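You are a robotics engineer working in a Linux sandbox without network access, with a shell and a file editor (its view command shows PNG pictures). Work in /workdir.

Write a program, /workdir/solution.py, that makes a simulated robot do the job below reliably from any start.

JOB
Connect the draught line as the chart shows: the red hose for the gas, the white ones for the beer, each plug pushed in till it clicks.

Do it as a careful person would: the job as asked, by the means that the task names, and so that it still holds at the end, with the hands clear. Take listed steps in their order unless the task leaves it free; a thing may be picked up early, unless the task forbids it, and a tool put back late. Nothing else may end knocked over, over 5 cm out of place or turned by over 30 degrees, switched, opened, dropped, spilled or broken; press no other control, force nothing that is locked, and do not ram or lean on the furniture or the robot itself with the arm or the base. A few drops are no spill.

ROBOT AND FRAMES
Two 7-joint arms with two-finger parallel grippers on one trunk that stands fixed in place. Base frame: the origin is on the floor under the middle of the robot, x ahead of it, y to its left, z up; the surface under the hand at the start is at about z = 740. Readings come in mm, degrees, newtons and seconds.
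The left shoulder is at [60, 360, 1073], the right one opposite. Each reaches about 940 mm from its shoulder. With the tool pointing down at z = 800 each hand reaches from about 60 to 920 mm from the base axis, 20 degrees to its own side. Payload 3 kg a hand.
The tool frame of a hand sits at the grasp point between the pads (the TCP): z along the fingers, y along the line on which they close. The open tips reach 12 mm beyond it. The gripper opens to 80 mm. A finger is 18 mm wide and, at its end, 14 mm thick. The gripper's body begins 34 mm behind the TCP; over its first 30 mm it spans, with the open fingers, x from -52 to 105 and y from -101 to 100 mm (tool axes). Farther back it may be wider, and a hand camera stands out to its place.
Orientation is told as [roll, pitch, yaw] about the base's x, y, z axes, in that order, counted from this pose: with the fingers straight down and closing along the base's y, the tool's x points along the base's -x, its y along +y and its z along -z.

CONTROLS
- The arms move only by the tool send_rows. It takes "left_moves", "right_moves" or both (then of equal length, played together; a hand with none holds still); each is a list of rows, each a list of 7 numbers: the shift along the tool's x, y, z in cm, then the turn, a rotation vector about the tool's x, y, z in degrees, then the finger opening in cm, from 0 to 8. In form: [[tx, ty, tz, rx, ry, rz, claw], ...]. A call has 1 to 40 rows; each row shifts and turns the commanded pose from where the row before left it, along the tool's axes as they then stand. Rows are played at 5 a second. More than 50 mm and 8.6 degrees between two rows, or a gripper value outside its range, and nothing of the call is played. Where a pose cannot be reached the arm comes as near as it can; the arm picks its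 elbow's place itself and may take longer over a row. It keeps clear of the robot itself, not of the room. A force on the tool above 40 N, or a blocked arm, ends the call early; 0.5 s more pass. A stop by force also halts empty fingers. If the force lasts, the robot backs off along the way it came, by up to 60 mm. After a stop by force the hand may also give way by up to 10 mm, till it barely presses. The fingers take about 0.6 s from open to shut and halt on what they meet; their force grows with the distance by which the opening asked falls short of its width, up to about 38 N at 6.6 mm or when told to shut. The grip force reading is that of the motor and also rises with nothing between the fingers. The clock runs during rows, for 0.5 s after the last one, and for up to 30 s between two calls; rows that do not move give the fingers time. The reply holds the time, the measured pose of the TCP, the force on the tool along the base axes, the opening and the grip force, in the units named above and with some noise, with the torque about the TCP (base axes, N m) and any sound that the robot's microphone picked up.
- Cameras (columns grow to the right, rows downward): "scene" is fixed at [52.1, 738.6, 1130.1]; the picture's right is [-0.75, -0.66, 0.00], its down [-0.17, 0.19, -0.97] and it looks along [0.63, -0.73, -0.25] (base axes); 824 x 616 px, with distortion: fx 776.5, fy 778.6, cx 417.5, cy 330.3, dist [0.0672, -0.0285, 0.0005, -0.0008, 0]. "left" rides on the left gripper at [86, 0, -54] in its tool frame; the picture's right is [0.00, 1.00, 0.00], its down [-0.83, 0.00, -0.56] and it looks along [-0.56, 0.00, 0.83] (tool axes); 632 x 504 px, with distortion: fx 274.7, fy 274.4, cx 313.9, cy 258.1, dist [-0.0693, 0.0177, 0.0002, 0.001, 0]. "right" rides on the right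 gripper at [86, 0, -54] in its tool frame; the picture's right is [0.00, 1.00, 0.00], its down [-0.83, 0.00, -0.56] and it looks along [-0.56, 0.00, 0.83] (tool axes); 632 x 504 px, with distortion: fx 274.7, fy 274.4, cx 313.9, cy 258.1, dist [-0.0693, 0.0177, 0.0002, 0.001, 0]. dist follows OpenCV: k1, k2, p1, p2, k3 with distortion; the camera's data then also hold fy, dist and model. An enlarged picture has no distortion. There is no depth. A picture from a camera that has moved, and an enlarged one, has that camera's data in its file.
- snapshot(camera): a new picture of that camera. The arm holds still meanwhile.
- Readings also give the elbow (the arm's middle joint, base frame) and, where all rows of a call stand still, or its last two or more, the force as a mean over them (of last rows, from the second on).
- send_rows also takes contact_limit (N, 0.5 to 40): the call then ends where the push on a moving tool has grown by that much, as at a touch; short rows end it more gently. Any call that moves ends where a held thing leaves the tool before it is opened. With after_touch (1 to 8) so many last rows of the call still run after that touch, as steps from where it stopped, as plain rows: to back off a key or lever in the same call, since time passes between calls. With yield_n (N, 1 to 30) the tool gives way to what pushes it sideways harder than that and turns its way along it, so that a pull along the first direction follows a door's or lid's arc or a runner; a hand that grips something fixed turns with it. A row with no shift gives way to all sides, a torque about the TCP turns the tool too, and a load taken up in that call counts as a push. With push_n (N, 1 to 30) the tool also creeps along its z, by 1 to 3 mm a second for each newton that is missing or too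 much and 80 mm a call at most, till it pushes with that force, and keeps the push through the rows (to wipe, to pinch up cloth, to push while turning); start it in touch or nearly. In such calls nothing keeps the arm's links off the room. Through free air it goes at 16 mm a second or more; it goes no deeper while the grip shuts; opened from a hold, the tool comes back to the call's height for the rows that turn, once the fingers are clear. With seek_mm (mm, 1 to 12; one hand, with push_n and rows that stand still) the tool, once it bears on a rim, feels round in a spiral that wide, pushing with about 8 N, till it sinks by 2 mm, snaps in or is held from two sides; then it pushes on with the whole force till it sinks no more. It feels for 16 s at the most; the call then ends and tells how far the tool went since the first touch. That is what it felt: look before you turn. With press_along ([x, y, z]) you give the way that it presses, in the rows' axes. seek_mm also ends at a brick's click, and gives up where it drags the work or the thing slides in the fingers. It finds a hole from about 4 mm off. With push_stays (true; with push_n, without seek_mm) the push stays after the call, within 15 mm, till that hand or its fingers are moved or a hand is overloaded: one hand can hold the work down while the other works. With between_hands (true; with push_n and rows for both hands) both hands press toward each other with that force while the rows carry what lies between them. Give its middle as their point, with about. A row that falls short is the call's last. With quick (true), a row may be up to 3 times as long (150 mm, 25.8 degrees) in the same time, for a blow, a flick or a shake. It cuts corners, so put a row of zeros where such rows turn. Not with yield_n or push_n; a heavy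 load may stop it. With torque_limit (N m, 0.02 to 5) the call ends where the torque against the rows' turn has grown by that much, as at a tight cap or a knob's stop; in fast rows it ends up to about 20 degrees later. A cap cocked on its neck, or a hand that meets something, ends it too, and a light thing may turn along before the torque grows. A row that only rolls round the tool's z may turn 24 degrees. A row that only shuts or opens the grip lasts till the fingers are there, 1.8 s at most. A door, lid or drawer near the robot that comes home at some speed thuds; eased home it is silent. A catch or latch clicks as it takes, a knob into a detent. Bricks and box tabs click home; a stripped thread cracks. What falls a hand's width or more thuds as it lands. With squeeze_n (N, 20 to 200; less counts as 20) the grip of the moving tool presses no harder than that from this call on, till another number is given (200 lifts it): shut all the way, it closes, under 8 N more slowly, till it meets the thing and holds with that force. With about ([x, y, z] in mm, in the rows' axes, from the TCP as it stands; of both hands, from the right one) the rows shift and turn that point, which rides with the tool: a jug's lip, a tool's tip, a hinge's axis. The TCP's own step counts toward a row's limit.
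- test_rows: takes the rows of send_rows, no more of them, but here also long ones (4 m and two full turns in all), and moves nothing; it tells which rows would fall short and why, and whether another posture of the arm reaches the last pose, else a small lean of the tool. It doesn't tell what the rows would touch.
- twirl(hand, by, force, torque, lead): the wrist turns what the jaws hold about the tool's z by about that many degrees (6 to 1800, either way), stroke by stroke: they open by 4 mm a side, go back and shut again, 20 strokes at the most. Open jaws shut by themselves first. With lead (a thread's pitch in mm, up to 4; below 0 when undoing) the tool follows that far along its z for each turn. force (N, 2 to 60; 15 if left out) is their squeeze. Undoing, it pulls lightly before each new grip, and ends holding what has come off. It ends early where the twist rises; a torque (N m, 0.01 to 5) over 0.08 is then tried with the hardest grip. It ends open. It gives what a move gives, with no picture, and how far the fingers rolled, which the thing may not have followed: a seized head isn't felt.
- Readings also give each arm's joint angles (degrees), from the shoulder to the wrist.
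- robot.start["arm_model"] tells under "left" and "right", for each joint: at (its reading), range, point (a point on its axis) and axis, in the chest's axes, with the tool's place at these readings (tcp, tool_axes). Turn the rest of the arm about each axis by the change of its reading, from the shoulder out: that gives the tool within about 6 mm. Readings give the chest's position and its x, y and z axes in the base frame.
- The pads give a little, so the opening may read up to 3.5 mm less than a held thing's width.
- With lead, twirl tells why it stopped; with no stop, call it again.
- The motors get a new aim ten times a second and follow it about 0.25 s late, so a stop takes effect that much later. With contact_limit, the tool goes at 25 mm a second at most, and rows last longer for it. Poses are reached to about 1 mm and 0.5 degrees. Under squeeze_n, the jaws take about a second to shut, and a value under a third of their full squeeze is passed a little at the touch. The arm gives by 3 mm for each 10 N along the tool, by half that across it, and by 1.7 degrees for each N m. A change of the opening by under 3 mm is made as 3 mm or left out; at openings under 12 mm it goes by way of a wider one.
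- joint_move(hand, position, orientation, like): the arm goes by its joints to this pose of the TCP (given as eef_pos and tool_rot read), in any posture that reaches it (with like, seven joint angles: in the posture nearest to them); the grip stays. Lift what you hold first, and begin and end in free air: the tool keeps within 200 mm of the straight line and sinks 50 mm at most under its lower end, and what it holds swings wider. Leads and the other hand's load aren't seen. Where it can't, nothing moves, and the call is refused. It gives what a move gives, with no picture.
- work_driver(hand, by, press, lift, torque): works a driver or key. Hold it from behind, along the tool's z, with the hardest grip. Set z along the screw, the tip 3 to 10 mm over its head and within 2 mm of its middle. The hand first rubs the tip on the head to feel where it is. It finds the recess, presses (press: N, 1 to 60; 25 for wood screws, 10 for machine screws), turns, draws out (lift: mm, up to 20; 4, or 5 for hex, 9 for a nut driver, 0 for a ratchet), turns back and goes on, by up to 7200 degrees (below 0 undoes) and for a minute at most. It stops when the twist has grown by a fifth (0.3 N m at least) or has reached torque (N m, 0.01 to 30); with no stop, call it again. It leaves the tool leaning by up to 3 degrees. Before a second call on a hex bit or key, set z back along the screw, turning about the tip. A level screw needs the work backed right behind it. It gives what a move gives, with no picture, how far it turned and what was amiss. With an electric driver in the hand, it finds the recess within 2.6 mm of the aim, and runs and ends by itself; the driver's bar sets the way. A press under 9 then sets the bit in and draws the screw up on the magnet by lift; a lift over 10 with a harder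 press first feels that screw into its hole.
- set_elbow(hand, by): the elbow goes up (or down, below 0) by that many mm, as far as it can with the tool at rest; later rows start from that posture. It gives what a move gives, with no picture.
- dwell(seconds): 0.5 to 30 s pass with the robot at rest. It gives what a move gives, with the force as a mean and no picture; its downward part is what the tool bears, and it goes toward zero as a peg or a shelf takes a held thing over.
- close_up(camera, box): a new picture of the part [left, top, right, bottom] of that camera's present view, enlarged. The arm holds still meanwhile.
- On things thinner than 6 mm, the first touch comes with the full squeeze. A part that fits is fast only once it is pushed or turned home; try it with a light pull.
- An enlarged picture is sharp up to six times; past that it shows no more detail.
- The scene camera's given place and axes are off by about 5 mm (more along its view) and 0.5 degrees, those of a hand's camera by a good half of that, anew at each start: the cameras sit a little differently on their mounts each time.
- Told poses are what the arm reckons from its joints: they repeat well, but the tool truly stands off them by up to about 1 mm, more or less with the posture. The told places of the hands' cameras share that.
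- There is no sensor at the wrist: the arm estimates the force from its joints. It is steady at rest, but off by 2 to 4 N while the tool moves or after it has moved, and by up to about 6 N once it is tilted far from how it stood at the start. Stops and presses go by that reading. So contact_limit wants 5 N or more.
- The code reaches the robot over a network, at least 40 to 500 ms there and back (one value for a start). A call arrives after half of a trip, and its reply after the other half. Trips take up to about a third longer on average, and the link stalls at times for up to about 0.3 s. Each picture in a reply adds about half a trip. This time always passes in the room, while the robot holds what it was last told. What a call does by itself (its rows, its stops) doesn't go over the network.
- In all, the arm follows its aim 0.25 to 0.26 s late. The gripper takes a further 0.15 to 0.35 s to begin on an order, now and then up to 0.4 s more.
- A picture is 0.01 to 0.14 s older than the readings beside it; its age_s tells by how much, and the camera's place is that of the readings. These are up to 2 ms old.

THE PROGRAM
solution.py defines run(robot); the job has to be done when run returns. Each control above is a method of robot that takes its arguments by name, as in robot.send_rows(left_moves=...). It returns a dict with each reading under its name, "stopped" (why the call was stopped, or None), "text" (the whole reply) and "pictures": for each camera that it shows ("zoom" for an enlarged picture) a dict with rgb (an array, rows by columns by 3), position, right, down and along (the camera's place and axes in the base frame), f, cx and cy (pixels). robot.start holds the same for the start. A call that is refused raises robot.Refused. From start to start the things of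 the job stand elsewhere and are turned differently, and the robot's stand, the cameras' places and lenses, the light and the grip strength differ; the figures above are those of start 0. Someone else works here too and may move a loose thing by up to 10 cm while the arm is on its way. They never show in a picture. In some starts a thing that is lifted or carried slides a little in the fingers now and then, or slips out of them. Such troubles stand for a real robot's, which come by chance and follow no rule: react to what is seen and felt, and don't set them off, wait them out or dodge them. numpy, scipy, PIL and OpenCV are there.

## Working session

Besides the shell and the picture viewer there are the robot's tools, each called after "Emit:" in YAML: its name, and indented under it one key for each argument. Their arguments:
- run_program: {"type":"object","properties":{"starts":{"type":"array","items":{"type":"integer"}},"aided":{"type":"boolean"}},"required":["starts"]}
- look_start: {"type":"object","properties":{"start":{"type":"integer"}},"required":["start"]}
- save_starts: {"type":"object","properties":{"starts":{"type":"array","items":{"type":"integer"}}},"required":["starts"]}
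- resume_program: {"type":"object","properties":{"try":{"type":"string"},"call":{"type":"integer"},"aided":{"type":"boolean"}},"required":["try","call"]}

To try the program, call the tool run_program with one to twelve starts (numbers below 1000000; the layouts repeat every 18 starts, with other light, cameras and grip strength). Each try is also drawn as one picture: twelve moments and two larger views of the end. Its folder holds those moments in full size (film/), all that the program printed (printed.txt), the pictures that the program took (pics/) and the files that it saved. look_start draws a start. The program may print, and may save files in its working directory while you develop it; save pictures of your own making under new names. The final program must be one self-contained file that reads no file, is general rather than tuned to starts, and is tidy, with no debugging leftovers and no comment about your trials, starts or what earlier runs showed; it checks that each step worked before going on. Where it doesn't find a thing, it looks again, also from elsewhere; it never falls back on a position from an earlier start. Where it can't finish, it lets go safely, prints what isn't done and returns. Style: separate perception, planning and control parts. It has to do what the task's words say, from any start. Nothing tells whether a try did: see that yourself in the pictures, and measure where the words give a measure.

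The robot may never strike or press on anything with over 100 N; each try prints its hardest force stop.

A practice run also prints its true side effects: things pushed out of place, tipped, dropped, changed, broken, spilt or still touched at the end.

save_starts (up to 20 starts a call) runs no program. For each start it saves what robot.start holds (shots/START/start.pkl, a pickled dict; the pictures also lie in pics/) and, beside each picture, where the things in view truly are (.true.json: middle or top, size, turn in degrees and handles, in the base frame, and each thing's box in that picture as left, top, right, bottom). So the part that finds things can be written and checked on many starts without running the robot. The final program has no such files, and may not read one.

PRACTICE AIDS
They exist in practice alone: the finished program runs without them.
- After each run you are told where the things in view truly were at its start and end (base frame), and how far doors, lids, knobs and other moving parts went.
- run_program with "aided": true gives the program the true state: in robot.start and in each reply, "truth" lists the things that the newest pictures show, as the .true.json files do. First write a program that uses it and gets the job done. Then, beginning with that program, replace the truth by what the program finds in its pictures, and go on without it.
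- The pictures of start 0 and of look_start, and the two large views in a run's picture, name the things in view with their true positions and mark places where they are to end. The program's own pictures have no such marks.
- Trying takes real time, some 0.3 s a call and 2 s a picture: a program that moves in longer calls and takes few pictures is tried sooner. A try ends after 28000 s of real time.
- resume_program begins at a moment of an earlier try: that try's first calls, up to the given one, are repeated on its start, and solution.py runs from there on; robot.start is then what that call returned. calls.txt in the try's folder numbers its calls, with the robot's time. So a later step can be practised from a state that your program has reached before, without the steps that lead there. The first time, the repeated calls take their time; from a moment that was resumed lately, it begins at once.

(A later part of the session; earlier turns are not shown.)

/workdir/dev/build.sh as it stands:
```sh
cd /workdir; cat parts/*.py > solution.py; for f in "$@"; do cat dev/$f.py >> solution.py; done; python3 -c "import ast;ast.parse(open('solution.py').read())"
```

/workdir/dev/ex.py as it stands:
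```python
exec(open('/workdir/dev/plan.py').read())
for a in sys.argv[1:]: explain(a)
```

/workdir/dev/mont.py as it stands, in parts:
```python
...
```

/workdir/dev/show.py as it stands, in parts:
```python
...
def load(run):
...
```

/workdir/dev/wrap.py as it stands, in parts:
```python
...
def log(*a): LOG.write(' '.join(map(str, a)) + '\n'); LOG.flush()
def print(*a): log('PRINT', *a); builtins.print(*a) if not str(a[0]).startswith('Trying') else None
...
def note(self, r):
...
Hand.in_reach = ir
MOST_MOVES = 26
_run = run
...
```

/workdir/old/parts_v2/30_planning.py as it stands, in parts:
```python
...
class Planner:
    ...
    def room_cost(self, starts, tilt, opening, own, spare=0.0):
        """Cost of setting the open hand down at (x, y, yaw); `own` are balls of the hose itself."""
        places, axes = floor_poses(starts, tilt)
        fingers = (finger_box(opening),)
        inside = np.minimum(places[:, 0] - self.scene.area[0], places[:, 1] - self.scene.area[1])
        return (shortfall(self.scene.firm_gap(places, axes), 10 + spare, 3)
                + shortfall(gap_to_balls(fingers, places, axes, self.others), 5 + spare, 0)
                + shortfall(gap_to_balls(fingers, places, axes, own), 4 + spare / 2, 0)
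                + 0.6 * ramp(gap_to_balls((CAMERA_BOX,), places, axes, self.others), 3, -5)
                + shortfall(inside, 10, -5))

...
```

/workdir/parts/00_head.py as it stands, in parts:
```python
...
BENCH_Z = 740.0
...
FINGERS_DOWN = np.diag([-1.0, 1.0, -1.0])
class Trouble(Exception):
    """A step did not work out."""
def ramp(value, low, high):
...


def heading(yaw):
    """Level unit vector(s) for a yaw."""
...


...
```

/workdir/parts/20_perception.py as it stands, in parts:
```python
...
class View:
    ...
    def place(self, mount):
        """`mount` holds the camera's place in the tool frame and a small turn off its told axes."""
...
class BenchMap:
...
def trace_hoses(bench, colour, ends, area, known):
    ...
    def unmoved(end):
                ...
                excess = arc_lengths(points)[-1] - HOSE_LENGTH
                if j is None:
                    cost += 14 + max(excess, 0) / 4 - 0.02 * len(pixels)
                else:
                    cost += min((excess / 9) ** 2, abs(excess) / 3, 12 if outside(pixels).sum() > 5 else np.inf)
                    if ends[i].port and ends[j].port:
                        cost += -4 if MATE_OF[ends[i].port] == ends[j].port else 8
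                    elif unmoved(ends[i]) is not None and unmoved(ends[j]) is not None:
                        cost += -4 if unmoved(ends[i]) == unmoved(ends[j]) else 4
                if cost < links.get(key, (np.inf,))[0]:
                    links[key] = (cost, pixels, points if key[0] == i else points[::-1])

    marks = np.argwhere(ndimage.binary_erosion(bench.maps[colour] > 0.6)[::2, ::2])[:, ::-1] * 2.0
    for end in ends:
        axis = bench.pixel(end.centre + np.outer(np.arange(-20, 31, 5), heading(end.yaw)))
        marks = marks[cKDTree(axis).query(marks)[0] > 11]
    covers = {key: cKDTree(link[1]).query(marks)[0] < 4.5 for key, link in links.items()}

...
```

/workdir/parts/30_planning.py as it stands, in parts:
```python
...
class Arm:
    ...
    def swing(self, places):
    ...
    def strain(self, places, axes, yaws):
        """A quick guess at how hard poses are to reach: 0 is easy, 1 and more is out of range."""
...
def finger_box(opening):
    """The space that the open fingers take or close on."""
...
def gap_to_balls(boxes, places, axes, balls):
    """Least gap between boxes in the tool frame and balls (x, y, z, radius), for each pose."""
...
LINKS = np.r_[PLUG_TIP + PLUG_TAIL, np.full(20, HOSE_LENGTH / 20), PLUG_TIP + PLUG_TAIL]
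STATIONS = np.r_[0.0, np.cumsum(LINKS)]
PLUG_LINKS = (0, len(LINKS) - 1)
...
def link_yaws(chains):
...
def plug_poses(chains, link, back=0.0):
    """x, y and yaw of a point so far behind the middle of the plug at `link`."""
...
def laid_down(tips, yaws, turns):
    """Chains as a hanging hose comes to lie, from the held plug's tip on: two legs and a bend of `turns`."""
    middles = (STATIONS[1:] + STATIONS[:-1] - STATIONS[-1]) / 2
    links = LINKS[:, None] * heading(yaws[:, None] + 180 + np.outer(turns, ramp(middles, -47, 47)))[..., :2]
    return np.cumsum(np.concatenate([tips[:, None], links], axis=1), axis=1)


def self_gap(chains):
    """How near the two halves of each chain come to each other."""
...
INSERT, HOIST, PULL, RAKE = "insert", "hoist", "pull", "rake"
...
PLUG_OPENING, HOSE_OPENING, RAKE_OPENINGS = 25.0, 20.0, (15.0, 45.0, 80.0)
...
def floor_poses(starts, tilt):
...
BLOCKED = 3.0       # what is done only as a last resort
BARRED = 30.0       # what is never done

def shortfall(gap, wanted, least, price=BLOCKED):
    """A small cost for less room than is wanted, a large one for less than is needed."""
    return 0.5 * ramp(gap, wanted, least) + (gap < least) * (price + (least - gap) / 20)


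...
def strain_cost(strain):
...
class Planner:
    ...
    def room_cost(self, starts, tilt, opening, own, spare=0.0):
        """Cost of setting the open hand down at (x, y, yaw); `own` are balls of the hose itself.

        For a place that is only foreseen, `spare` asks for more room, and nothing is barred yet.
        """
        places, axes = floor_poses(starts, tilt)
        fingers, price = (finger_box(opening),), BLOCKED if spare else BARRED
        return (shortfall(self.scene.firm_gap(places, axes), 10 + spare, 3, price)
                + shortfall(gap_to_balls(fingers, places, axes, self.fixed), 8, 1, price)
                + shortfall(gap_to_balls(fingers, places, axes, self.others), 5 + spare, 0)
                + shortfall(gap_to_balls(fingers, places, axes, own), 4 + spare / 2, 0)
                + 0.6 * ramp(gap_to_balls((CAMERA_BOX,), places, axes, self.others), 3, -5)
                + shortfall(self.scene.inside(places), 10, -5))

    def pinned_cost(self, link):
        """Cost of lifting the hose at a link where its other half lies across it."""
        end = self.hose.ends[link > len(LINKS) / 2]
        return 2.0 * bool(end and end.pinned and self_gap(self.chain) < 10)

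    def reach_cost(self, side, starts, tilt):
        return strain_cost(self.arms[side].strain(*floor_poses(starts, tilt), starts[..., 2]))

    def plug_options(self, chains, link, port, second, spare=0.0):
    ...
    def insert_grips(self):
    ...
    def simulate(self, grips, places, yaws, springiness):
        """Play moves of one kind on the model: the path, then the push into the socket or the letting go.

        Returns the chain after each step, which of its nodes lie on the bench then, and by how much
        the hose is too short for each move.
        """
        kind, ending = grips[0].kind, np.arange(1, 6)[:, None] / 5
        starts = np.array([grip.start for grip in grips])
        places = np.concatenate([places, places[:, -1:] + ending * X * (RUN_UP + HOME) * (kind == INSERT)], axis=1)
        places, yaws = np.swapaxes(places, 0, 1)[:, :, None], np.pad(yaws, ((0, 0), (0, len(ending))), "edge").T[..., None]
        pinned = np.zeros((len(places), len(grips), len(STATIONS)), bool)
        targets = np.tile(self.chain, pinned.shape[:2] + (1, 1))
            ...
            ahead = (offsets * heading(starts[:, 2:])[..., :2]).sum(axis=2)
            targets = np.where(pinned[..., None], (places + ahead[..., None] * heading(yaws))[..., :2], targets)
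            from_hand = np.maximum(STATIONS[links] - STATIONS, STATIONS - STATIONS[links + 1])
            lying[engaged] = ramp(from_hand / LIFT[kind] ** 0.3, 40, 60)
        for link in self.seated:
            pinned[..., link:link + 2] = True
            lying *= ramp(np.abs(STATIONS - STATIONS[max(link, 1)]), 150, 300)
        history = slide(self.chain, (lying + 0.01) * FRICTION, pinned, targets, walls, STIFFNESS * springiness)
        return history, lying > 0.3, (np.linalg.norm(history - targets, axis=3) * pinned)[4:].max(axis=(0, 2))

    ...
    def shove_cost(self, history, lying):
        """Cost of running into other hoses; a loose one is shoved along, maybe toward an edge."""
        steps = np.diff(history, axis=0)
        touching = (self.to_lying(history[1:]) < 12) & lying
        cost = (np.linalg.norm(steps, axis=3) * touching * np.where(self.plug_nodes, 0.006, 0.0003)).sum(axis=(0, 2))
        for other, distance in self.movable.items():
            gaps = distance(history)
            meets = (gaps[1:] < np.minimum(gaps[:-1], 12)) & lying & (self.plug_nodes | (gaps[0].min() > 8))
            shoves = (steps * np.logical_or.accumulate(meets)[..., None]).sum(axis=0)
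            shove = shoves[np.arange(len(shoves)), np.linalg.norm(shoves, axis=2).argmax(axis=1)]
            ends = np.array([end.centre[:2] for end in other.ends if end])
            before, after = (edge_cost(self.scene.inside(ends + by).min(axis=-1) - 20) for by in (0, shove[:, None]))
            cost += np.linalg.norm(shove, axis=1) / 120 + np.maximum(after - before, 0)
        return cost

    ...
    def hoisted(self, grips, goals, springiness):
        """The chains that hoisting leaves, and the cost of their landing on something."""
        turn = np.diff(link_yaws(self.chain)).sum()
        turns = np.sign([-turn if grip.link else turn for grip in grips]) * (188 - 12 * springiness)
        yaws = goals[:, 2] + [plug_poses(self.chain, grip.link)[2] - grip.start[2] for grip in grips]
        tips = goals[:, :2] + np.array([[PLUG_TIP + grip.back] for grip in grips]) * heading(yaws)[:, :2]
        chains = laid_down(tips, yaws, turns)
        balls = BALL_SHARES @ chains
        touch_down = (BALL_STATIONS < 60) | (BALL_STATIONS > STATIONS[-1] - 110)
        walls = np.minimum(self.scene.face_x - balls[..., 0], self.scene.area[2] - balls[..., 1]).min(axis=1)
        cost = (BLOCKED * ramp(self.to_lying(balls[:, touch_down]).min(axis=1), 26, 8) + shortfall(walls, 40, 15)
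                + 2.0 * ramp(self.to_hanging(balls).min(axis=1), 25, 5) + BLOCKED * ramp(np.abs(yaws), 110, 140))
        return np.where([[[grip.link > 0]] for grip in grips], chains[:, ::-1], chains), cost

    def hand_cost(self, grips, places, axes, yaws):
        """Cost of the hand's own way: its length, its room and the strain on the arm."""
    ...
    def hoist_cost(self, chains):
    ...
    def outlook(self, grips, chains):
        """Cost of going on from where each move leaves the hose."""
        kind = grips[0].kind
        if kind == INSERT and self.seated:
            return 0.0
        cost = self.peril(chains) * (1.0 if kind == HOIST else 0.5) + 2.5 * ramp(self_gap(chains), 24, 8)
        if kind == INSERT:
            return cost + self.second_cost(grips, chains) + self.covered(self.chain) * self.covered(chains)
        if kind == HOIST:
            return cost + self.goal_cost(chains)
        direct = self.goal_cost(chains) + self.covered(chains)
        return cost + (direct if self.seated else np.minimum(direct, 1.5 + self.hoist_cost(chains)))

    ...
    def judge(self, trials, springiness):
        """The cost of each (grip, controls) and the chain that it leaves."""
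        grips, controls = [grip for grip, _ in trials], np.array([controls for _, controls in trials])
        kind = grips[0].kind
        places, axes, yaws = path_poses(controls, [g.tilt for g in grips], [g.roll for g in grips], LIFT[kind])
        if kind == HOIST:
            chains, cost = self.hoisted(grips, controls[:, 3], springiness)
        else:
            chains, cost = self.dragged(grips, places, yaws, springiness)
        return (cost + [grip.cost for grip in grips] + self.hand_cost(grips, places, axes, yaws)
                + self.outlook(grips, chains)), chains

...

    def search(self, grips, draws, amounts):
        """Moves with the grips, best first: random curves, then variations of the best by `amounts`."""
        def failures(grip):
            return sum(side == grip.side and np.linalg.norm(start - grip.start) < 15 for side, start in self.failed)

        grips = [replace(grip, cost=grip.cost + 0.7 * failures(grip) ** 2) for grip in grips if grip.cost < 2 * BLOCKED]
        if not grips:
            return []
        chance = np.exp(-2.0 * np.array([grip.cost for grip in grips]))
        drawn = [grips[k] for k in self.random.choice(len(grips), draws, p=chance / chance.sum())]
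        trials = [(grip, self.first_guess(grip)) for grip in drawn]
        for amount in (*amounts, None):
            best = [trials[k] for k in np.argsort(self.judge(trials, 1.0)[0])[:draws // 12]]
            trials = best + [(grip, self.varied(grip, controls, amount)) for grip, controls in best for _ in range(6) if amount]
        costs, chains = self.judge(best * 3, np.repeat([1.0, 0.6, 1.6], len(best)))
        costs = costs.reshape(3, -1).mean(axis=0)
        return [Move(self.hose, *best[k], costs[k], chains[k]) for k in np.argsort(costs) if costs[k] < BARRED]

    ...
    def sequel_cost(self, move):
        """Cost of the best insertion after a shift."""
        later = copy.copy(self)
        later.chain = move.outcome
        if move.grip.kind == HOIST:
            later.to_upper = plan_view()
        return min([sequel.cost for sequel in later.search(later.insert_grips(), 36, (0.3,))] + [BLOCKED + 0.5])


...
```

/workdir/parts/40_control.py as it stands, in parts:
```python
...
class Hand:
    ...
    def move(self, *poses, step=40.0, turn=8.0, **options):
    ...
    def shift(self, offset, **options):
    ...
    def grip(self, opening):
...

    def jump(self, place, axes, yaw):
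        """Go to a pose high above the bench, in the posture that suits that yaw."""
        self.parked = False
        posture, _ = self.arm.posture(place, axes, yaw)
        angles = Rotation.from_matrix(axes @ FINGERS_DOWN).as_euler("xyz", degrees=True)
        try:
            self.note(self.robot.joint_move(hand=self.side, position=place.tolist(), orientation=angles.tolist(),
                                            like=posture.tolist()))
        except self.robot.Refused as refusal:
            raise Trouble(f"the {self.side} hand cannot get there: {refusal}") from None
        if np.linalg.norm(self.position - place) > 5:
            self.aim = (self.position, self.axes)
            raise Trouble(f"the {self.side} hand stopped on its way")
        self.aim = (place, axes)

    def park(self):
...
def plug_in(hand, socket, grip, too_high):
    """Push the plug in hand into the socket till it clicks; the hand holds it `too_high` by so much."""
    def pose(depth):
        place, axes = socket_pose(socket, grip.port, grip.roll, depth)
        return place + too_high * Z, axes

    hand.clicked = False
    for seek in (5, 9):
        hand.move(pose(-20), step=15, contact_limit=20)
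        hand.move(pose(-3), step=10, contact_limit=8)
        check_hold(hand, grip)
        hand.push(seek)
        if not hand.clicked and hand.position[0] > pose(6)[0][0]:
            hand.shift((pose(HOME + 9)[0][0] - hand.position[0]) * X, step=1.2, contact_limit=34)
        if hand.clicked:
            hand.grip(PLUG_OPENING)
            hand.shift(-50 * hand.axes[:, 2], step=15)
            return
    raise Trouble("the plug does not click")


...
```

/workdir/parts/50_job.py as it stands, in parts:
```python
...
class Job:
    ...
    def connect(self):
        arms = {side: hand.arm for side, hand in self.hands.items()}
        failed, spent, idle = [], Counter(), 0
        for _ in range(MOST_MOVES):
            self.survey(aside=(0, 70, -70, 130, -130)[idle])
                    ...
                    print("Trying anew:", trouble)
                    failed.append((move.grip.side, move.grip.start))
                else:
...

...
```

```bash
cd /workdir && export OMP_NUM_THREADS=1 && cat > dev/t23.py <<'E'
exec(open('/workdir/dev/lib.py').read())
A=np.array(pickle.load(open('/tmp/land.pkl','rb')))
Yw=link_yaws(A);Yw=Yw-np.round((Yw[:,:1]-180)/360)*360-180
print(((STATIONS[1:]+STATIONS[:-1])/2).round())
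print('mean',Yw.mean(0));print('sd',Yw.std(0))
w=plug_poses(A,21)[:,1]
for lo,hi in((0,105),(105,135),(135,200)):
    k=(w>lo)&(w<=hi);print(k.sum(),w[k].mean(),Yw[k].mean(0))
print(A.mean(0).T)
E
python3 dev/t23.py
```

```text
[ 26.  64.  86. 107. 129. 151. 172. 194. 216. 237. 259. 281. 303. 324. 346. 368. 389. 411. 433. 454. 476. 513.]
mean [   2.4    2.1    4.7   10.3   10.1    2.     5.4   11.7    4.5  -24.3  -63.5 -101.1 -131.6 -156.7 -166.4 -162.  -158.7 -154.  -152.  -154.  -153.1 -150.6]
sd [ 2.3  2.9  3.5  5.5  7.3  9.9  8.1  8.7 10.   8.1  6.7  7.1 12.9 10.5  9.8 10.5 11.4 13.3 12.2 11.  10.6 10.8]
5 90.91800617617669 [   2.2    1.6    3.3    7.1    4.7    0.5    2.1    1.6   -6.8  -33.4  -71.5 -108.6 -144.2 -168.3 -177.  -175.7 -172.9 -172.  -168.5 -169.3 -167.6 -165.3]
7 126.412889637339 [   1.9    2.2    5.3   12.9   14.8    8.    10.1   12.3    4.8  -22.8  -59.7  -99.4 -130.4 -154.4 -161.4 -159.3 -153.9 -150.7 -150.7 -152.4 -151.5 -148.4]
7 146.44447620051434 [   3.2    2.2    5.     9.9    9.2   -2.9    2.9   18.3   12.3  -19.2  -61.5  -97.6 -123.9 -150.9 -163.7 -154.9 -153.4 -144.5 -141.5 -144.8 -144.2 -142.3]
[[  29.7  -23.2  -45.1  -66.9  -88.4 -109.8 -131.4 -152.9 -174.1 -195.6 -215.  -224.5 -220.4 -206.4 -186.7 -165.7 -145.2 -125.2 -106.   -87.1  -67.8  -48.6   -3.2]
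 [   2.8    0.5   -0.3   -2.    -5.9   -9.7  -10.5  -12.5  -16.9  -18.6   -9.8    9.3   30.4   46.1   54.6   59.7   66.4   74.2   83.6   93.6  103.1  112.9  138.5]]
```

```bash
cd /workdir && grep -h "PRINT" runs/018_*/log.txt | cut -c1-260 | sort | uniq -c; grep -n -B6 -A3 "force" runs/018_start21/log.txt | grep -i -B6 -A3 "above\|40 N" | cut -c1-230 | head -50
```

```text
      3 PRINT All four lines are connected.
      1 PRINT Not done: CO2 OUT to KEG GAS
      5 PRINT Trying anew: the fingers met something
      2 PRINT Trying anew: the hose has caught on something or slipped
      1 PRINT Trying anew: the right hand cannot get there: it found no way there; nothing moved
213-   483.7 r [627.3 -38.7 756.3] [-0.2, -29.9, 48.8] F [1.2, -0.4, 1.5] w 15.8 J [9, 47, 21, 117, 10, -9, -39]
214-   486.7 r [628.5 -41.3 816.1] [-0.2, -30.0, 50.3] F [1.5, -1.1, -0.5] w 15.8 J [6, 38, 23, 120, 10, -4, -38]
215-   491.7 r [655.3  23.2 816. ] [-0.2, -30.0, 0.2] F [0.8, -0.7, 0.7] w 15.8 J [73, 54, -39, 104, 37, 11, 17]
216-   493.4 r [677.5  22.9 798.5] [-0.2, -30.0, 0.2] F [0.3, -0.2, 1.6] w 15.8 J [69, 57, -37, 98, 37, 12, 17]
217-   494.7 r [694.4  23.4 798.3] [-0.2, -30.0, 0.2] F [0.4, -0.8, 0.3] w 15.8 J [67, 59, -37, 94, 36, 14, 17]
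218-   500.8 r [708.2  23.8 801.3] [-0.1, -28.5, 0.0] F [-2.3, -1.2, -0.3] w 15.7 J [65, 60, -37, 91, 35, 17, 17] the right tool went since the first touch: [9.4, -0.4, 2.6] stopped in row 5 (right hand): it sank and bears again, 
219:   503.8 r [714.8  23.6 799.4] [-0.1, -28.7, 0.1] F [-3.3, -0.2, -0.1] w 15.7 J [64, 61, -37, 89, 35, 17, 17] heard: snap stops so far: 1, the hardest at 40 N stopped in row 12 (right hand): the force on the tool passed its li
220-   505.0 r [714.6  23.4 799.5] [-0.4, -28.5, 0.2] F [-2.5, -1.4, 0.6] w 24.8 J [64, 61, -37, 89, 35, 18, 18] stops so far: 1, the hardest at 40 N
221-   506.6 r [691.2  24.2 843.9] [-0.4, -28.4, 0.2] F [1.3, -0.7, 1.2] w 24.8 J [69, 53, -40, 97, 33, 18, 18] stops so far: 1, the hardest at 40 N
222-   508.0 r [691.8  25.1 989.6] [-0.5, -28.3, 0.3] F [1.0, -0.2, 0.6] w 24.8 J [77, 41, -52, 98, 26, 32, 20] stops so far: 1, the hardest at 40 N
```

```bash
cd /workdir && grep -n -A22 "MOVE insert white right TAP" runs/018_start25/log.txt | cut -c1-250 | tail -24
```

```text
41:MOVE insert white right TAP IN link 0 [659.8 -75.9  -5.5] cost 9.81 0.00 [ 662.5 -168.7    0. ]
42-   103.7 r [659.7 -76.4 990.4] [0.2, 0.0, -5.4] F [1.1, 0.1, 2.5] w 24.7 J [26, 24, -1, 97, 0, 58, 30]
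43-   105.1 r [659.8 -75.9 880.5] [0.2, 0.0, -5.5] F [0.4, 0.9, 1.4] w 24.7 J [26, 33, -1, 100, 1, 46, 30]
44-   FIT [667.  -74.7 748.3] -4.9 from [667.3 -76.8 748.3] -5.5 q 0.99
45-   107.3 r [660.6 -73.8 810.6] [-0.1, -24.9, -4.6] F [0.4, 0.2, 0.5] w 24.7 J [44, 39, -19, 114, -15, 7, 51]
46-   FIT [666.3 -74.4 749.4] -4.9 from [667.  -74.7 748.3] -4.9 q 0.97
47-   TEST 22 True
48-   109.2 r [660.8 -73.9 805.9] [-0.1, -25.0, -4.6] F [-0.1, 0.0, 0.8] w 24.7 J [44, 40, -19, 114, -15, 7, 51]
49-   112.0 r [660.7 -74.  756.4] [-0.1, -25.0, -4.6] F [0.7, 0.4, 1.6] w 24.7 J [44, 47, -19, 111, -14, 3, 52]
50-   113.5 r [660.6 -74.  756.2] [-0.1, -25.0, -4.6] F [0.6, 0.2, 1.6] w 16.0 J [44, 47, -19, 111, -14, 3, 52]
51-   116.7 r [660.2 -75.7 815.8] [-0.1, -25.1, -5.6] F [-0.6, 0.9, -1.7] w 16.0 J [45, 38, -20, 114, -14, 8, 51]
52-   122.9 r [ 662.5 -168.5  815.8] [0.1, -24.9, -0.3] F [-1.1, 2.8, -1.2] w 16.0 J [31, 34, -15, 122, -18, 0, 38]
53-   124.7 r [ 685.1 -168.5  800.5] [0.1, -24.9, -0.3] F [-0.8, 0.6, 0.9] w 16.0 J [28, 38, -12, 117, -17, 1, 37]
54-   126.2 r [ 701.9 -169.1  800.9] [0.1, -24.9, -0.3] F [-2.6, 0.3, -0.1] w 16.0 J [26, 39, -11, 114, -17, 2, 36]
55-   132.2 r [ 717.8 -169.5  800.4] [-0.4, -24.2, 0.0] F [-2.1, -0.3, -0.5] w 16.0 J [23, 41, -9, 110, -16, 5, 34] the right tool went since the first touch: [6.1, -0.1, 0.2] stopped in row 5 (right hand): it sank and bears again, or is held from tw
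56-   135.1 r [ 720.6 -169.4  799.9] [-0.6, -23.8, 0.1] F [4.9, -0.3, -4.0] w 16.0 J [23, 41, -8, 109, -16, 6, 33] heard: snap stopped in row 10 (right hand): the force on the tool changed by as much as was asked; the commanded pose now lies on the r
57-   137.0 r [ 720.7 -169.4  800. ] [-0.7, -23.7, 0.1] F [-0.6, -0.5, -2.1] w 24.8 J [23, 41, -8, 109, -16, 7, 33]
58-   138.6 r [ 698.6 -169.2  845.8] [-0.3, -24.0, 0.0] F [0.8, 0.4, -0.4] w 24.8 J [24, 33, -9, 116, -16, 8, 34]
59-   140.2 r [ 697.6 -169.2  989.8] [-0.3, -23.9, 0.0] F [1.0, 0.5, 0.2] w 24.8 J [22, 16, -5, 116, -13, 24, 28]
60-   142.8 r [ 600.   114.8 1094.7] [-0.2, 8.1, -0.1] F [0.9, -2.4, 2.0] w 24.8 J [38, 39, 3, 56, 3, 90, 40]
61-SCENE ('TAP IN',) [('r', [], 435, 105, True, []), ('w', ['TAP IN'], 438, 12, True, []), ('w', [], 434, 32, True, []), ('w', [], 433, 12, True, [1])] strays 0
62-MOVE insert white right COOLER OUT link 21 [627.6  17.8  50.5] cost 3.28 0.00 [655.5  73.2   0. ]
63-   147.8 r [627.3  18.  990.7] [-0.1, 0.0, 50.8] F [0.8, 1.2, 2.7] w 24.8 J [32, 27, 1, 92, 0, 60, -16]
```

```bash
cd /workdir && ls runs/018_start25 runs/018_start25/film | head -40; cat runs/018_start25/printed.txt | head; for r in runs/018_* runs/011_* runs/010_*; do echo $r; grep -h "heard: snap" $r/log.txt | awk '{print $3,$4,$5,$6}' | tr '\n' ';'; echo; done
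```

```text
runs/018_start25:
calls.txt
film
film.png
log.txt
pics
printed.txt
rec.pkl
solution.py

runs/018_start25/film:
00_0s.png
01_25s.png
02_53s.png
03_88s.png
04_123s.png
05_156s.png
06_191s.png
07_243s.png
08_312s.png
09_397s.png
10_495s.png
11_602s.png
All four lines are connected.
hIIrhpIIIIII cpu 52
runs/018_start21
[ 721.2 -219.4 800.1];[714.8 23.6 799.4] [-0.1,;[721.9 200.3 799. ];[721.2 -76.8 799.8] [0.5,;[ 722.1 -123.5 799.1];[714.3 87.9 799.4] [-1.0,;[721.8 345.8 798.2] [30.0,;
runs/018_start24
[614.5 24.1 796. ];[615. 87. 799.6] [0.1,;[ 621.4 -218.9 800.7];[ 622.3 -124.8 798.4];[622.2 345.5 798.9] [30.8,;[623.6 248.5 799. ];[621.8 -76.5 799.4] [0.5,;[621.2 201.7 799.1] [-0.7,;
runs/018_start25
[ 720.6 -169.4 799.9];[715.9 73.3 799.1] [-0.2,;[722.7 -73.7 799.9] [-0.3,;[713.9 137.7 799.4] [-0.6,;[722.6 396.5 798.5] [30.0,;[720.8 298.8 799.6] [-0.3,;[720.4 -26.3 799.8] [0.2,;[721.9 250.7 800.2] [-0.2,;
runs/018_start29
[ 771.3 -319.8 800.2];[763.9 -76.8 799.6] [-0.7,;[771.7 246.3 798.9] [30.5,;[771.6 148.9 798.8] [0.4,;[763.7 -12.7 799.6] [-0.9,;[ 771. -223.9 799.7];[772. 101. 799.6] [0.3,;[ 769.9 -175.9 798.9];
runs/011_start0
[664.4 -27.3 799.1] [0.2,;[ 672.8 -269.6 799.8];[ 672.8 -173.7 800.1];[665.5 37.5 800. ];[672.4 296.2 798.4] [30.4,;[673. 198.8 795.6] [0.4,;[671.8 150.7 799.4] [0.3,;[ 672.4 -126.3 799.6];
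runs/011_start11
[765.7 -76.8 799.7] [-0.5,;[ 771.9 -319.9 798.3];[773.7 246.4 798.8] [30.5,;[774. 149.2 799.1] [-0.5,;[765.3 -13. 799.3] [-0.3,;[768. -12.8 797.4] [-0.3,;
runs/011_start6
[621.4 347.2 798.6] [31.2,;[622.1 249.6 798.9] [0.9,;[623.7 -75.6 799. ];[ 621.5 -123.6 800.1];[614.7 87.7 799.6] [-0.8,;
runs/011_start7
[ 722.4 -169.8 799.8];[714.7 73.4 799. ];[722. -73.9 799.6] [-0.9,;[715. 137.6 799.4] [-0.2,;
runs/010_start0
[672.1 296.2 798.9] [30.6,;[664.5 37.6 800.4] [-0.4,;[ 671.7 -174. 799.4];[670.7 150.9 800. ];[ 671. -126.4 800.;
runs/010_start11
[763.6 -12.8 800.1] [-0.6,;[ 772.9 -224. 800.2];[772.5 246.8 798.4] [29.7,;[771.8 101.2 800.1] [0.2,;[765.4 -77.1 799.1] [-0.1,;[ 770.8 -320.3 799.7];
runs/010_start6
[614.5 87.2 800. ];[614.1 22.5 799.4] [0.3,;
runs/010_start7
[713.4 137.4 799.9] [-0.7,;[715.7 72.9 799.1] [-0.3,;[720.9 250.8 799.6] [0.0,;[721.5 -74.2 799.4] [0.3,;
```

```bash
cd /workdir && grep -h -B4 -A3 "found no way" runs/018_*/log.txt | cut -c1-200; grep -h "^MOVE\|^PRINT" runs/018_start21/log.txt | cut -c1-140
```

```text
   290.1 l [ 656.3  -39.8 1093.6] [0.1, 7.9, 0.1] F [2.7, 0.8, 0.1] w 24.7 J [31, 39, 2, 56, 2, 91, 33]
SCENE ('TAP IN', 'COOLER OUT') [('r', [], 439, 40, True, []), ('w', ['TAP IN', 'COOLER OUT'], 436, 61, True, []), ('w', [], 430, 58, True, []), ('w', [], 444, 25, True, [])] strays 0
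MOVE hoist white right None link 21 [622.8 223.9  63.5] cost 11.44 0.27 [ 716.3 -252.9  -10.5]
   302.4 l [ 349.8  480.1 1120.5] [-0.1, -0.2, -0.2] F [0.7, -1.7, 0.1] w 24.7 J [-22, -45, 0, 151, 0, 73, -22]
PRINT Trying anew: the right hand cannot get there: it found no way there; nothing moved
   305.7 r [ 651.2  -33.4 1095. ] [-0.1, 7.8, 0.2] F [0.4, -1.1, -1.1] w 25.7 J [27, 27, 0, 74, 3, 84, 27]
SCENE ('TAP IN', 'COOLER OUT') [('r', [], 439, 41, True, []), ('w', ['TAP IN', 'COOLER OUT'], 433, 62, True, []), ('w', [], 430, 57, True, []), ('w', [], 440, 35, True, [])] strays 0
MOVE insert red left CO2 OUT link 0 [651.  121.2  47. ] cost 13.29 0.01 [712.8 246.    0. ]
MOVE hoist white right None link 21 [523.7 156.5  65.5] cost 9.91 0.00 [617.9  37.  143.3]
MOVE hoist red left None link 21 [607.  216.9 -62. ] cost 8.64 0.00 [655.7 203.3 -16.3]
MOVE hoist red left None link 0 [658.6 205.4  -9.5] cost 9.55 0.00 [647.7 209.  -18.6]
MOVE hoist red left None link 0 [649.6 210.4 -17. ] cost 10.53 0.00 [649.  205.1 -18.4]
MOVE hoist red left None link 0 [648.  208.8 -15. ] cost 12.18 0.00 [660.9 218.9  -4.9]
MOVE hoist red left None link 0 [660.5 220.3   0. ] cost 12.83 0.00 [666.6 210.9  -9.2]
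MOVE rake white right None link None [ 680.5 -163.7    0. ] cost 12.86 0.44 [ 636.9 -163.7    0. ]
MOVE hoist white right None link 0 [627.4 -73.6  90. ] cost 13.02 0.00 [648.6 -16.3  33.7]
MOVE insert white right TAP IN link 0 [ 679.1 -150.    -6. ] cost 10.91 0.00 [ 662.3 -219.7    0. ]
MOVE pull white right None link 21 [646.2 -34.3  47. ] cost 4.03 0.12 [630.3 -31.9  35.4]
MOVE insert white right COOLER OUT link 21 [628.1 -41.   50.5] cost 4.29 0.00 [655.3  23.5   0. ]
MOVE hoist red left None link 0 [667.3 213.7  -5.5] cost 7.56 0.00 [648.7 197.1 -18.8]
MOVE hoist red left None link 0 [649.6 198.5 -17. ] cost 9.62 0.00 [675.3 219.9  -3.5]
MOVE hoist red left None link 0 [677.3 220.7   0. ] cost 9.59 0.00 [647.5 207.7 -19.6]
MOVE hoist red left None link 0 [646.7 207.4 -17. ] cost 10.58 0.00 [658.  206.4 -13.1]
MOVE insert white left KEG BEER link 21 [666.5 158.4  -5.5] cost 9.87 0.00 [662.6 200.7   0. ]
MOVE insert white left FILTER IN link 21 [627.5  47.8 -47. ] cost 1.74 0.01 [662.6 -76.2   0. ]
MOVE pull red left None link 19 [601.3 214.7  -2. ] cost 8.01 0.30 [585.7 202.8  56.3]
MOVE pull white right None link 19 [511.8 -47.8 105.8] cost 10.79 0.30 [474.  -69.7  63.4]
MOVE insert white right FILTER OUT link 21 [539. -15.  79.] cost 6.94 0.00 [ 662.3 -123.5    0. ]
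MOVE insert white right COOLER IN link 21 [504.9   9.5  90. ] cost 0.21 0.00 [655.3  87.5   0. ]
MOVE insert red left CO2 OUT link 21 [598.7 291.9  43. ] cost 7.26 0.00 [662.3 346.6   0. ]
PRINT Trying anew: the hose has caught on something or slipped
MOVE hoist red left None link 21 [627.3 249.9  47. ] cost 11.42 0.47 [634.6 316.2  60.8]
MOVE insert red left CO2 OUT link 0 [503.8 358.1  90. ] cost 9.70 0.27 [662.6 345.9   0. ]
MOVE pull red left None link 17 [606.7 296.1  -6.9] cost 0.79 0.30 [529.5 264.1 -48. ]
MOVE insert red left KEG GAS link 21 [587.5 184.  -64. ] cost 0.74 0.00 [662.6 248.6   0. ]
PRINT Trying anew: the hose has caught on something or slipped
PRINT Not done: CO2 OUT to KEG GAS
```

```bash
cd /workdir && grep -h -B3 -A2 "caught on" runs/018_start21/log.txt | cut -c1-330 | grep -v "^SCENE"; grep -h "stopped" runs/018_start21/log.txt | grep -v "sank\|snap" | cut -c1-330
```

```text
   940.6 l [597.9 291.8 791.7] [-0.1, -25.0, 42.6] F [-0.4, -0.6, 1.7] w 0.0 J [38, 31, -31, 133, -43, 6, 97] stops so far: 1, the hardest at 40 N stopped in row 3 (left hand): the held thing left the tool; the commanded pose is now the measured one
   941.8 l [597.9 291.8 791.4] [0.0, -25.0, 42.6] F [-0.2, -0.7, 1.3] w 25.0 J [38, 31, -31, 132, -43, 6, 97] stops so far: 1, the hardest at 40 N
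   943.5 l [597.4 291.8 990. ] [-0.1, -25.0, 42.6] F [0.7, 1.0, 0.7] w 25.0 J [37, 0, -28, 135, -36, 34, 81] stops so far: 1, the hardest at 40 N
PRINT Trying anew: the hose has caught on something or slipped
   945.6 l [ 604.3   65.  1091.3] [0.2, 8.0, -0.2] F [1.3, 0.2, 0.4] w 25.0 J [26, 16, 0, 92, 3, 78, 26] stops so far: 1, the hardest at 40 N
--
   1084.9 l [587.4 184.3 816.2] [0.2, -24.9, -64.2] F [1.0, 1.2, 0.9] w 0.0 J [-13, 28, 31, 133, 37, 7, -87] stops so far: 1, the hardest at 40 N stopped in row 4 (left hand): the held thing left the tool; the commanded pose is now the measured one
   1086.3 l [587.5 184.2 815.6] [0.1, -24.9, -64.2] F [1.6, 1.1, 0.5] w 25.0 J [-13, 28, 31, 133, 37, 7, -87] stops so far: 1, the hardest at 40 N
   1087.9 l [587.1 184.7 990.1] [0.1, -24.9, -64.1] F [0.6, 0.6, -1.0] w 25.0 J [-14, 2, 30, 133, 34, 31, -75] stops so far: 1, the hardest at 40 N
PRINT Trying anew: the hose has caught on something or slipped
   1090.2 l [ 350.1  480.4 1119.9] [0.0, -0.2, 0.0] F [1.2, -1.5, 0.3] w 25.0 J [-22, -45, 0, 151, 0, 73, -22] stops so far: 1, the hardest at 40 N
PRINT Not done: CO2 OUT to KEG GAS
   940.6 l [597.9 291.8 791.7] [-0.1, -25.0, 42.6] F [-0.4, -0.6, 1.7] w 0.0 J [38, 31, -31, 133, -43, 6, 97] stops so far: 1, the hardest at 40 N stopped in row 3 (left hand): the held thing left the tool; the commanded pose is now the measured one
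   1084.9 l [587.4 184.3 816.2] [0.2, -24.9, -64.2] F [1.0, 1.2, 0.9] w 0.0 J [-13, 28, 31, 133, 37, 7, -87] stops so far: 1, the hardest at 40 N stopped in row 4 (left hand): the held thing left the tool; the commanded pose is now the measured one
```

```bash
cd /workdir && python3 - <<'E'
import re
def sub(f,a,b,n=1):
    s=open(f).read();assert s.count(a)>=1,(f,a);assert n==0 or s.count(a)==n,(s.count(a),a);open(f,'w').write(s.replace(a,b))
P='parts/30_planning.py'
# 1 landing model
sub(P,'''    """Chains as a hanging hose comes to lie, from the held plug's tip on: two legs and a bend of `turns`."""
    middles = (STATIONS[1:] + STATIONS[:-1] - STATIONS[-1]) / 2
    links = LINKS[:, None] * heading(yaws[:, None] + 180 + np.outer(turns, ramp(middles, -47, 47)))[..., :2]
''','''    """Chains as a hanging hose comes to lie, from the held plug's tip on: two legs and a bend of `turns`."""
    middles = (STATIONS[1:] + STATIONS[:-1]) / 2
    bow, bend = ramp(middles, 50, 110), ramp(middles, STATIONS[-1] / 2 - 50, STATIONS[-1] / 2 + 50)
    angles = yaws[:, None] + 180 + np.outer(turns, bend) + np.outer(7 * np.sign(turns), bend - bow)
    links = LINKS[:, None] * heading(angles)[..., :2]
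''')
sub(P,"* (188 - 12 * springiness)","* (157 - 28 * np.log(springiness))")
# 5 steeper overlap
sub(P,'''def shortfall(gap, wanted, least, price=BLOCKED):
    """A small cost for less room than is wanted, a large one for less than is needed."""
    return 0.5 * ramp(gap, wanted, least) + (gap < least) * (price + (least - gap) / 20)
''','''def shortfall(gap, wanted, least, price=BLOCKED, slope=0.05):
    """A small cost for less room than is wanted, a large one for less than is needed."""
    return 0.5 * ramp(gap, wanted, least) + (gap < least) * (price + slope * (least - gap))
''')
sub(P,'''        fingers, price = (finger_box(opening),), BLOCKED if spare else BARRED
''','''        fingers = (finger_box(opening),)
        price, slope = (BLOCKED, 0.05) if spare else (BARRED, 0.8)
''')
sub(P,'''self.others), 5 + spare, 0)
                + shortfall(gap_to_balls(fingers, places, axes, own), 4 + spare / 2, 0)''','''self.others), 5 + spare, 0, slope=slope)
                + shortfall(gap_to_balls(fingers, places, axes, own), 4 + spare / 2, 0, slope=slope)''')
sub(P,'''        return strain_cost(self.arms[side].strain(*floor_poses(starts, tilt), starts[..., 2]))
''','''        arm = self.arms[side]
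        across = ramp(arm.sign * starts[..., 1], 120, 320)
        return strain_cost(arm.strain(*floor_poses(starts, tilt), starts[..., 2])) + across
''')
sub(P,'''        def failures(grip):
            return sum(side == grip.side and np.linalg.norm(start - grip.start) < 15 for side, start in self.failed)

        grips = [replace(grip, cost=grip.cost + 0.7 * failures(grip) ** 2) for grip in grips if grip.cost < 2 * BLOCKED]
''','''        grips = [replace(grip, cost=grip.cost + self.failure_cost(grip)) for grip in grips if grip.cost < 2 * BLOCKED]
''')
sub(P,'''    def search(self, grips, draws, amounts):''','''    def failure_cost(self, grip):
        """Cost of trying again where grips have failed, the more so in the very same way."""
        here = [old for old in self.failed if np.linalg.norm(old.start[:2] - grip.start[:2]) < 10]
        alike = [old for old in here if old.side == grip.side and abs(old.start[2] - grip.start[2]) < 15]
        return 0.4 * len(here) ** 2 + 0.5 * len(alike) ** 2

    def search(self, grips, draws, amounts):''')
sub('parts/50_job.py',"failed.append((move.grip.side, move.grip.start))","failed.append(move.grip)")
# 3 shove
sub(P,'''            meets = (gaps[1:] < np.minimum(gaps[:-1], 12)) & lying & (self.plug_nodes | (gaps[0].min() > 8))
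            shoves = (steps * np.logical_or.accumulate(meets)[..., None]).sum(axis=0)
''','''            meets = (gaps[1:] < np.minimum(gaps[:-1], 12)) & (lying > 0.3) & (self.plug_nodes | (gaps[0].min() > 8))
            ways = np.take_along_axis(steps, meets.argmax(axis=0)[None, ..., None], axis=0)[0]
            ways /= np.linalg.norm(ways, axis=2, keepdims=True) + 1e-6
            pushes = (steps * ways).sum(axis=3) * np.logical_or.accumulate(meets) * lying * firmness
            shoves = ways * pushes.cumsum(axis=0).max(axis=0)[..., None]
''')
sub(P,'''        steps = np.diff(history, axis=0)
        touching = (self.to_lying(history[1:]) < 12) & lying
''','''        steps, firmness = np.diff(history, axis=0), np.where(self.plug_nodes, 1.0, 0.6)
        touching = (self.to_lying(history[1:]) < 12) & (lying > 0.3)
''')
sub(P,"return history, lying > 0.3, (np","return history, lying, (np")
sub(P,"which of its nodes lie on the bench then,","how fully its nodes lie on the bench then,")
# 4 self crossing
sub(P,"+ 2.5 * ramp(self_gap(chains), 24, 8)","+ 2 * BLOCKED * ramp(self_gap(chains), 24, 4)")
sub(P,'''        return 2.0 * bool(end and end.pinned and self_gap(self.chain) < 10)
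''','''        return (4.5 if self.seated and link in PLUG_LINKS else 2.0) * bool(end and end.pinned and self_gap(self.chain) < 10)
''')
# 2 null moves
sub(P,'''        return (cost + [grip.cost for grip in grips] + self.hand_cost(grips, places, axes, yaws)
''','''        idle = 2.0 * ramp(np.linalg.norm(chains - self.chain, axis=2).max(axis=1), 40, 10)
        return (cost + idle + [grip.cost for grip in grips] + self.hand_cost(grips, places, axes, yaws)
''')
sub(P,'''        return min([sequel.cost for sequel in later.search(later.insert_grips(), 36, (0.3,))] + [BLOCKED + 0.5])
''','''        costs = [sequel.cost for sequel in later.search(later.insert_grips(), 36, (0.3,))] + [2 * BLOCKED + 1]
        if move.grip.kind != HOIST and not self.seated:
            costs.append(2.5 + self.hoist_cost(move.outcome[None])[0])
        return min(costs)
''')
sub(P,'"""Cost of the best insertion after a shift."""','"""Cost of the best insertion after a shift, or of hoisting the hose first."""')
# 6 prior
Q='parts/20_perception.py'
sub(Q,'''                        cost += -4 if unmoved(ends[i]) == unmoved(ends[j]) else 4
''','''                        former = [known[unmoved(ends[k])] for k in (i, j)]
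                        trust = 2 + 0.5 * min(16, *(hose.certainty for hose in former))
                        cost += -trust if former[0] is former[1] else trust
''')
C='parts/40_control.py'
sub(C,'''        if hand.clicked:
            hand.grip(PLUG_OPENING)''','''        if hand.clicked:
            hand.shift(4 * X, step=1.0, contact_limit=15)       # all the way home
            hand.grip(PLUG_OPENING)''')
sub(C,'''    def jump(self, place, axes, yaw):
        """Go to a pose high above the bench, in the posture that suits that yaw."""
        self.parked = False
        posture, _ = self.arm.posture(place, axes, yaw)
        angles = Rotation.from_matrix(axes @ FINGERS_DOWN).as_euler("xyz", degrees=True)
        try:
            self.note(self.robot.joint_move(hand=self.side, position=place.tolist(), orientation=angles.tolist(),
                                            like=posture.tolist()))
        except self.robot.Refused as refusal:
            raise Trouble(f"the {self.side} hand cannot get there: {refusal}") from None
        if np.linalg.norm(self.position - place) > 5:
            self.aim = (self.position, self.axes)
            raise Trouble(f"the {self.side} hand stopped on its way")
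        self.aim = (place, axes)
''','''    def swing(self, place, axes, yaw):
        """Move by the joints, into the posture that suits that yaw; returns whether the hand arrived."""
        self.parked = False
        posture, _ = self.arm.posture(place, axes, yaw)
        angles = Rotation.from_matrix(axes @ FINGERS_DOWN).as_euler("xyz", degrees=True)
        try:
            self.note(self.robot.joint_move(hand=self.side, position=place.tolist(), orientation=angles.tolist(),
                                            like=posture.tolist()))
        except self.robot.Refused:
            return False
        arrived = np.linalg.norm(self.position - place) < 5
        self.aim = (place, axes) if arrived else (self.position, self.axes)
        return arrived

    def jump(self, *goal):
        """Go to a (place, axes, yaw) high above the bench, if need be by way of an easy pose."""
        easy = np.array([500.0, -100.0 * self.arm.sign, BENCH_Z + 380]), FINGERS_DOWN, 0.0
        if not (self.swing(*goal) or self.swing(*easy) and self.swing(*goal)):
            raise Trouble(f"the {self.side} hand cannot get there")
''')
E
sed -i 's/^MOST_MOVES = 26/MOST_MOVES = 32/' dev/wrap.py
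export OMP_NUM_THREADS=1; cat > /tmp/a.py <<'E'
exec(open('/workdir/dev/lib.py').read())
for sp in(.6,1,1.6):
    c=laid_down(np.array([[29.,0]]),np.array([0.]),-np.array([157-28*np.log(sp)]));print(plug_poses(c,21),c[0,11])
E
python3 /tmp/a.py; python3 dev/ex.py 018_start21:1 018_start21:2 018_start21:11 2>&1 | cut -c1-150
```

```text
[[-10.   75.3   8.7]] [-226.3   10.2]
[[-32.1 124.2  23. ]] [-228.5    8.3]
[[-62.8 163.8  36.2]] [-230.4    6.4]
018_start21:1
 hose 0 ('CO2 OUT', 'KEG GAS') 6.0 fence [0.0, 0.0, 0.0]
     hoist  L21 1.2: grip 0.1 hand 0.2 hose 0.0 peril 0.0 outlook 0.9 sequel 1.9
 hose 1 ('COOLER OUT', 'TAP IN') 6.0 fence [0.0, 29.2, 3.3]
 hose 1 ('FILTER OUT', 'COOLER IN') 8.5 fence [0.0, 22.5, 3.9]
 hose 1 ('KEG BEER', 'FILTER IN') 11.0 fence [0.3, 4.7, 0.5]
 hose 2 ('COOLER OUT', 'TAP IN') 6.0 fence [0.0, 0.3, 3.3]
     rake  LNone 2.9: grip 0.4 hand 0.0 hose 0.0 peril 0.3 outlook 2.4 sequel 3.2
 hose 2 ('FILTER OUT', 'COOLER IN') 8.5 fence [0.0, 4.9, 3.9]
 hose 2 ('KEG BEER', 'FILTER IN') 11.0 fence [0.3, 15.9, 0.5]
 hose 3 ('COOLER OUT', 'TAP IN') 6.0 fence [0.0, 0.3, 29.2]
 hose 3 ('FILTER OUT', 'COOLER IN') 8.5 fence [0.0, 4.9, 22.5]
 hose 3 ('KEG BEER', 'FILTER IN') 11.0 fence [0.3, 15.9, 4.7]
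018_start21:2
 hose 0 ('CO2 OUT', 'KEG GAS') 6.0 fence [0.0, 0.0, 0.0]
     hoist  L0 1.3: grip 0.1 hand 0.1 hose 0.0 peril 0.0 outlook 1.0 sequel 2.0
 hose 1 ('COOLER OUT', 'TAP IN') 6.0 fence [0.0, 3.4, 29.4]
 hose 1 ('FILTER OUT', 'COOLER IN') 8.5 fence [0.0, 4.1, 22.6]
 hose 1 ('KEG BEER', 'FILTER IN') 11.0 fence [0.9, 0.6, 5.1]
 hose 2 ('COOLER OUT', 'TAP IN') 6.0 fence [0.0, 0.3, 29.4]
 hose 2 ('FILTER OUT', 'COOLER IN') 8.5 fence [0.0, 5.2, 22.6]
 hose 2 ('KEG BEER', 'FILTER IN') 11.0 fence [0.9, 16.0, 5.1]
 hose 3 ('COOLER OUT', 'TAP IN') 6.0 fence [0.0, 0.3, 3.4]
     rake  LNone 3.0: grip 0.5 hand 0.0 hose 0.0 peril 0.3 outlook 2.4 sequel 3.2
 hose 3 ('FILTER OUT', 'COOLER IN') 8.5 fence [0.0, 5.2, 4.1]
 hose 3 ('KEG BEER', 'FILTER IN') 11.0 fence [0.9, 16.0, 0.6]
018_start21:11
 hose 0 ('CO2 OUT', 'KEG GAS') 6.0 fence [0.0, 0.0]
     hoist  L0 1.2: grip 0.1 hand 0.1 hose 0.0 peril 0.0 outlook 0.9 sequel 2.1
 hose 2 ('FILTER OUT', 'COOLER IN') 6.0 fence [0.0, 3.9]
     insert FILTER OUT L0 2.1: grip 0.0 hand 0.2 hose 0.5 peril 0.0 outlook 0.6
     hoist  L0 2.2: grip 0.0 hand 0.2 hose 0.0 peril 0.0 outlook 1.5 sequel 2.5
 hose 2 ('KEG BEER', 'FILTER IN') 8.5 fence [0.6, 0.6]
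     insert KEG BEER L21 0.3: grip 0.0 hand 0.1 hose 0.3 peril 0.0 outlook 0.0
     hoist  L21 1.9: grip 0.0 hand 0.1 hose 0.0 peril 0.0 outlook 1.5 sequel 2.3
 hose 3 ('FILTER OUT', 'COOLER IN') 6.0 fence [0.0, 5.2]
     insert FILTER OUT L21 3.8: grip 0.0 hand 0.2 hose 2.0 peril 0.0 outlook 1.0
     hoist  L21 6.4: grip 4.6 hand 0.2 hose 0.0 peril 0.0 outlook 0.5 sequel 1.3
     pull  L21 1.9: grip 0.0 hand 0.1 hose 0.0 peril 0.2 outlook 1.6 sequel 1.4
 hose 3 ('KEG BEER', 'FILTER IN') 8.5 fence [0.6, 16.1]
```

```bash
cd /workdir && sh dev/build.sh wrap
```

```text
(no output)
```

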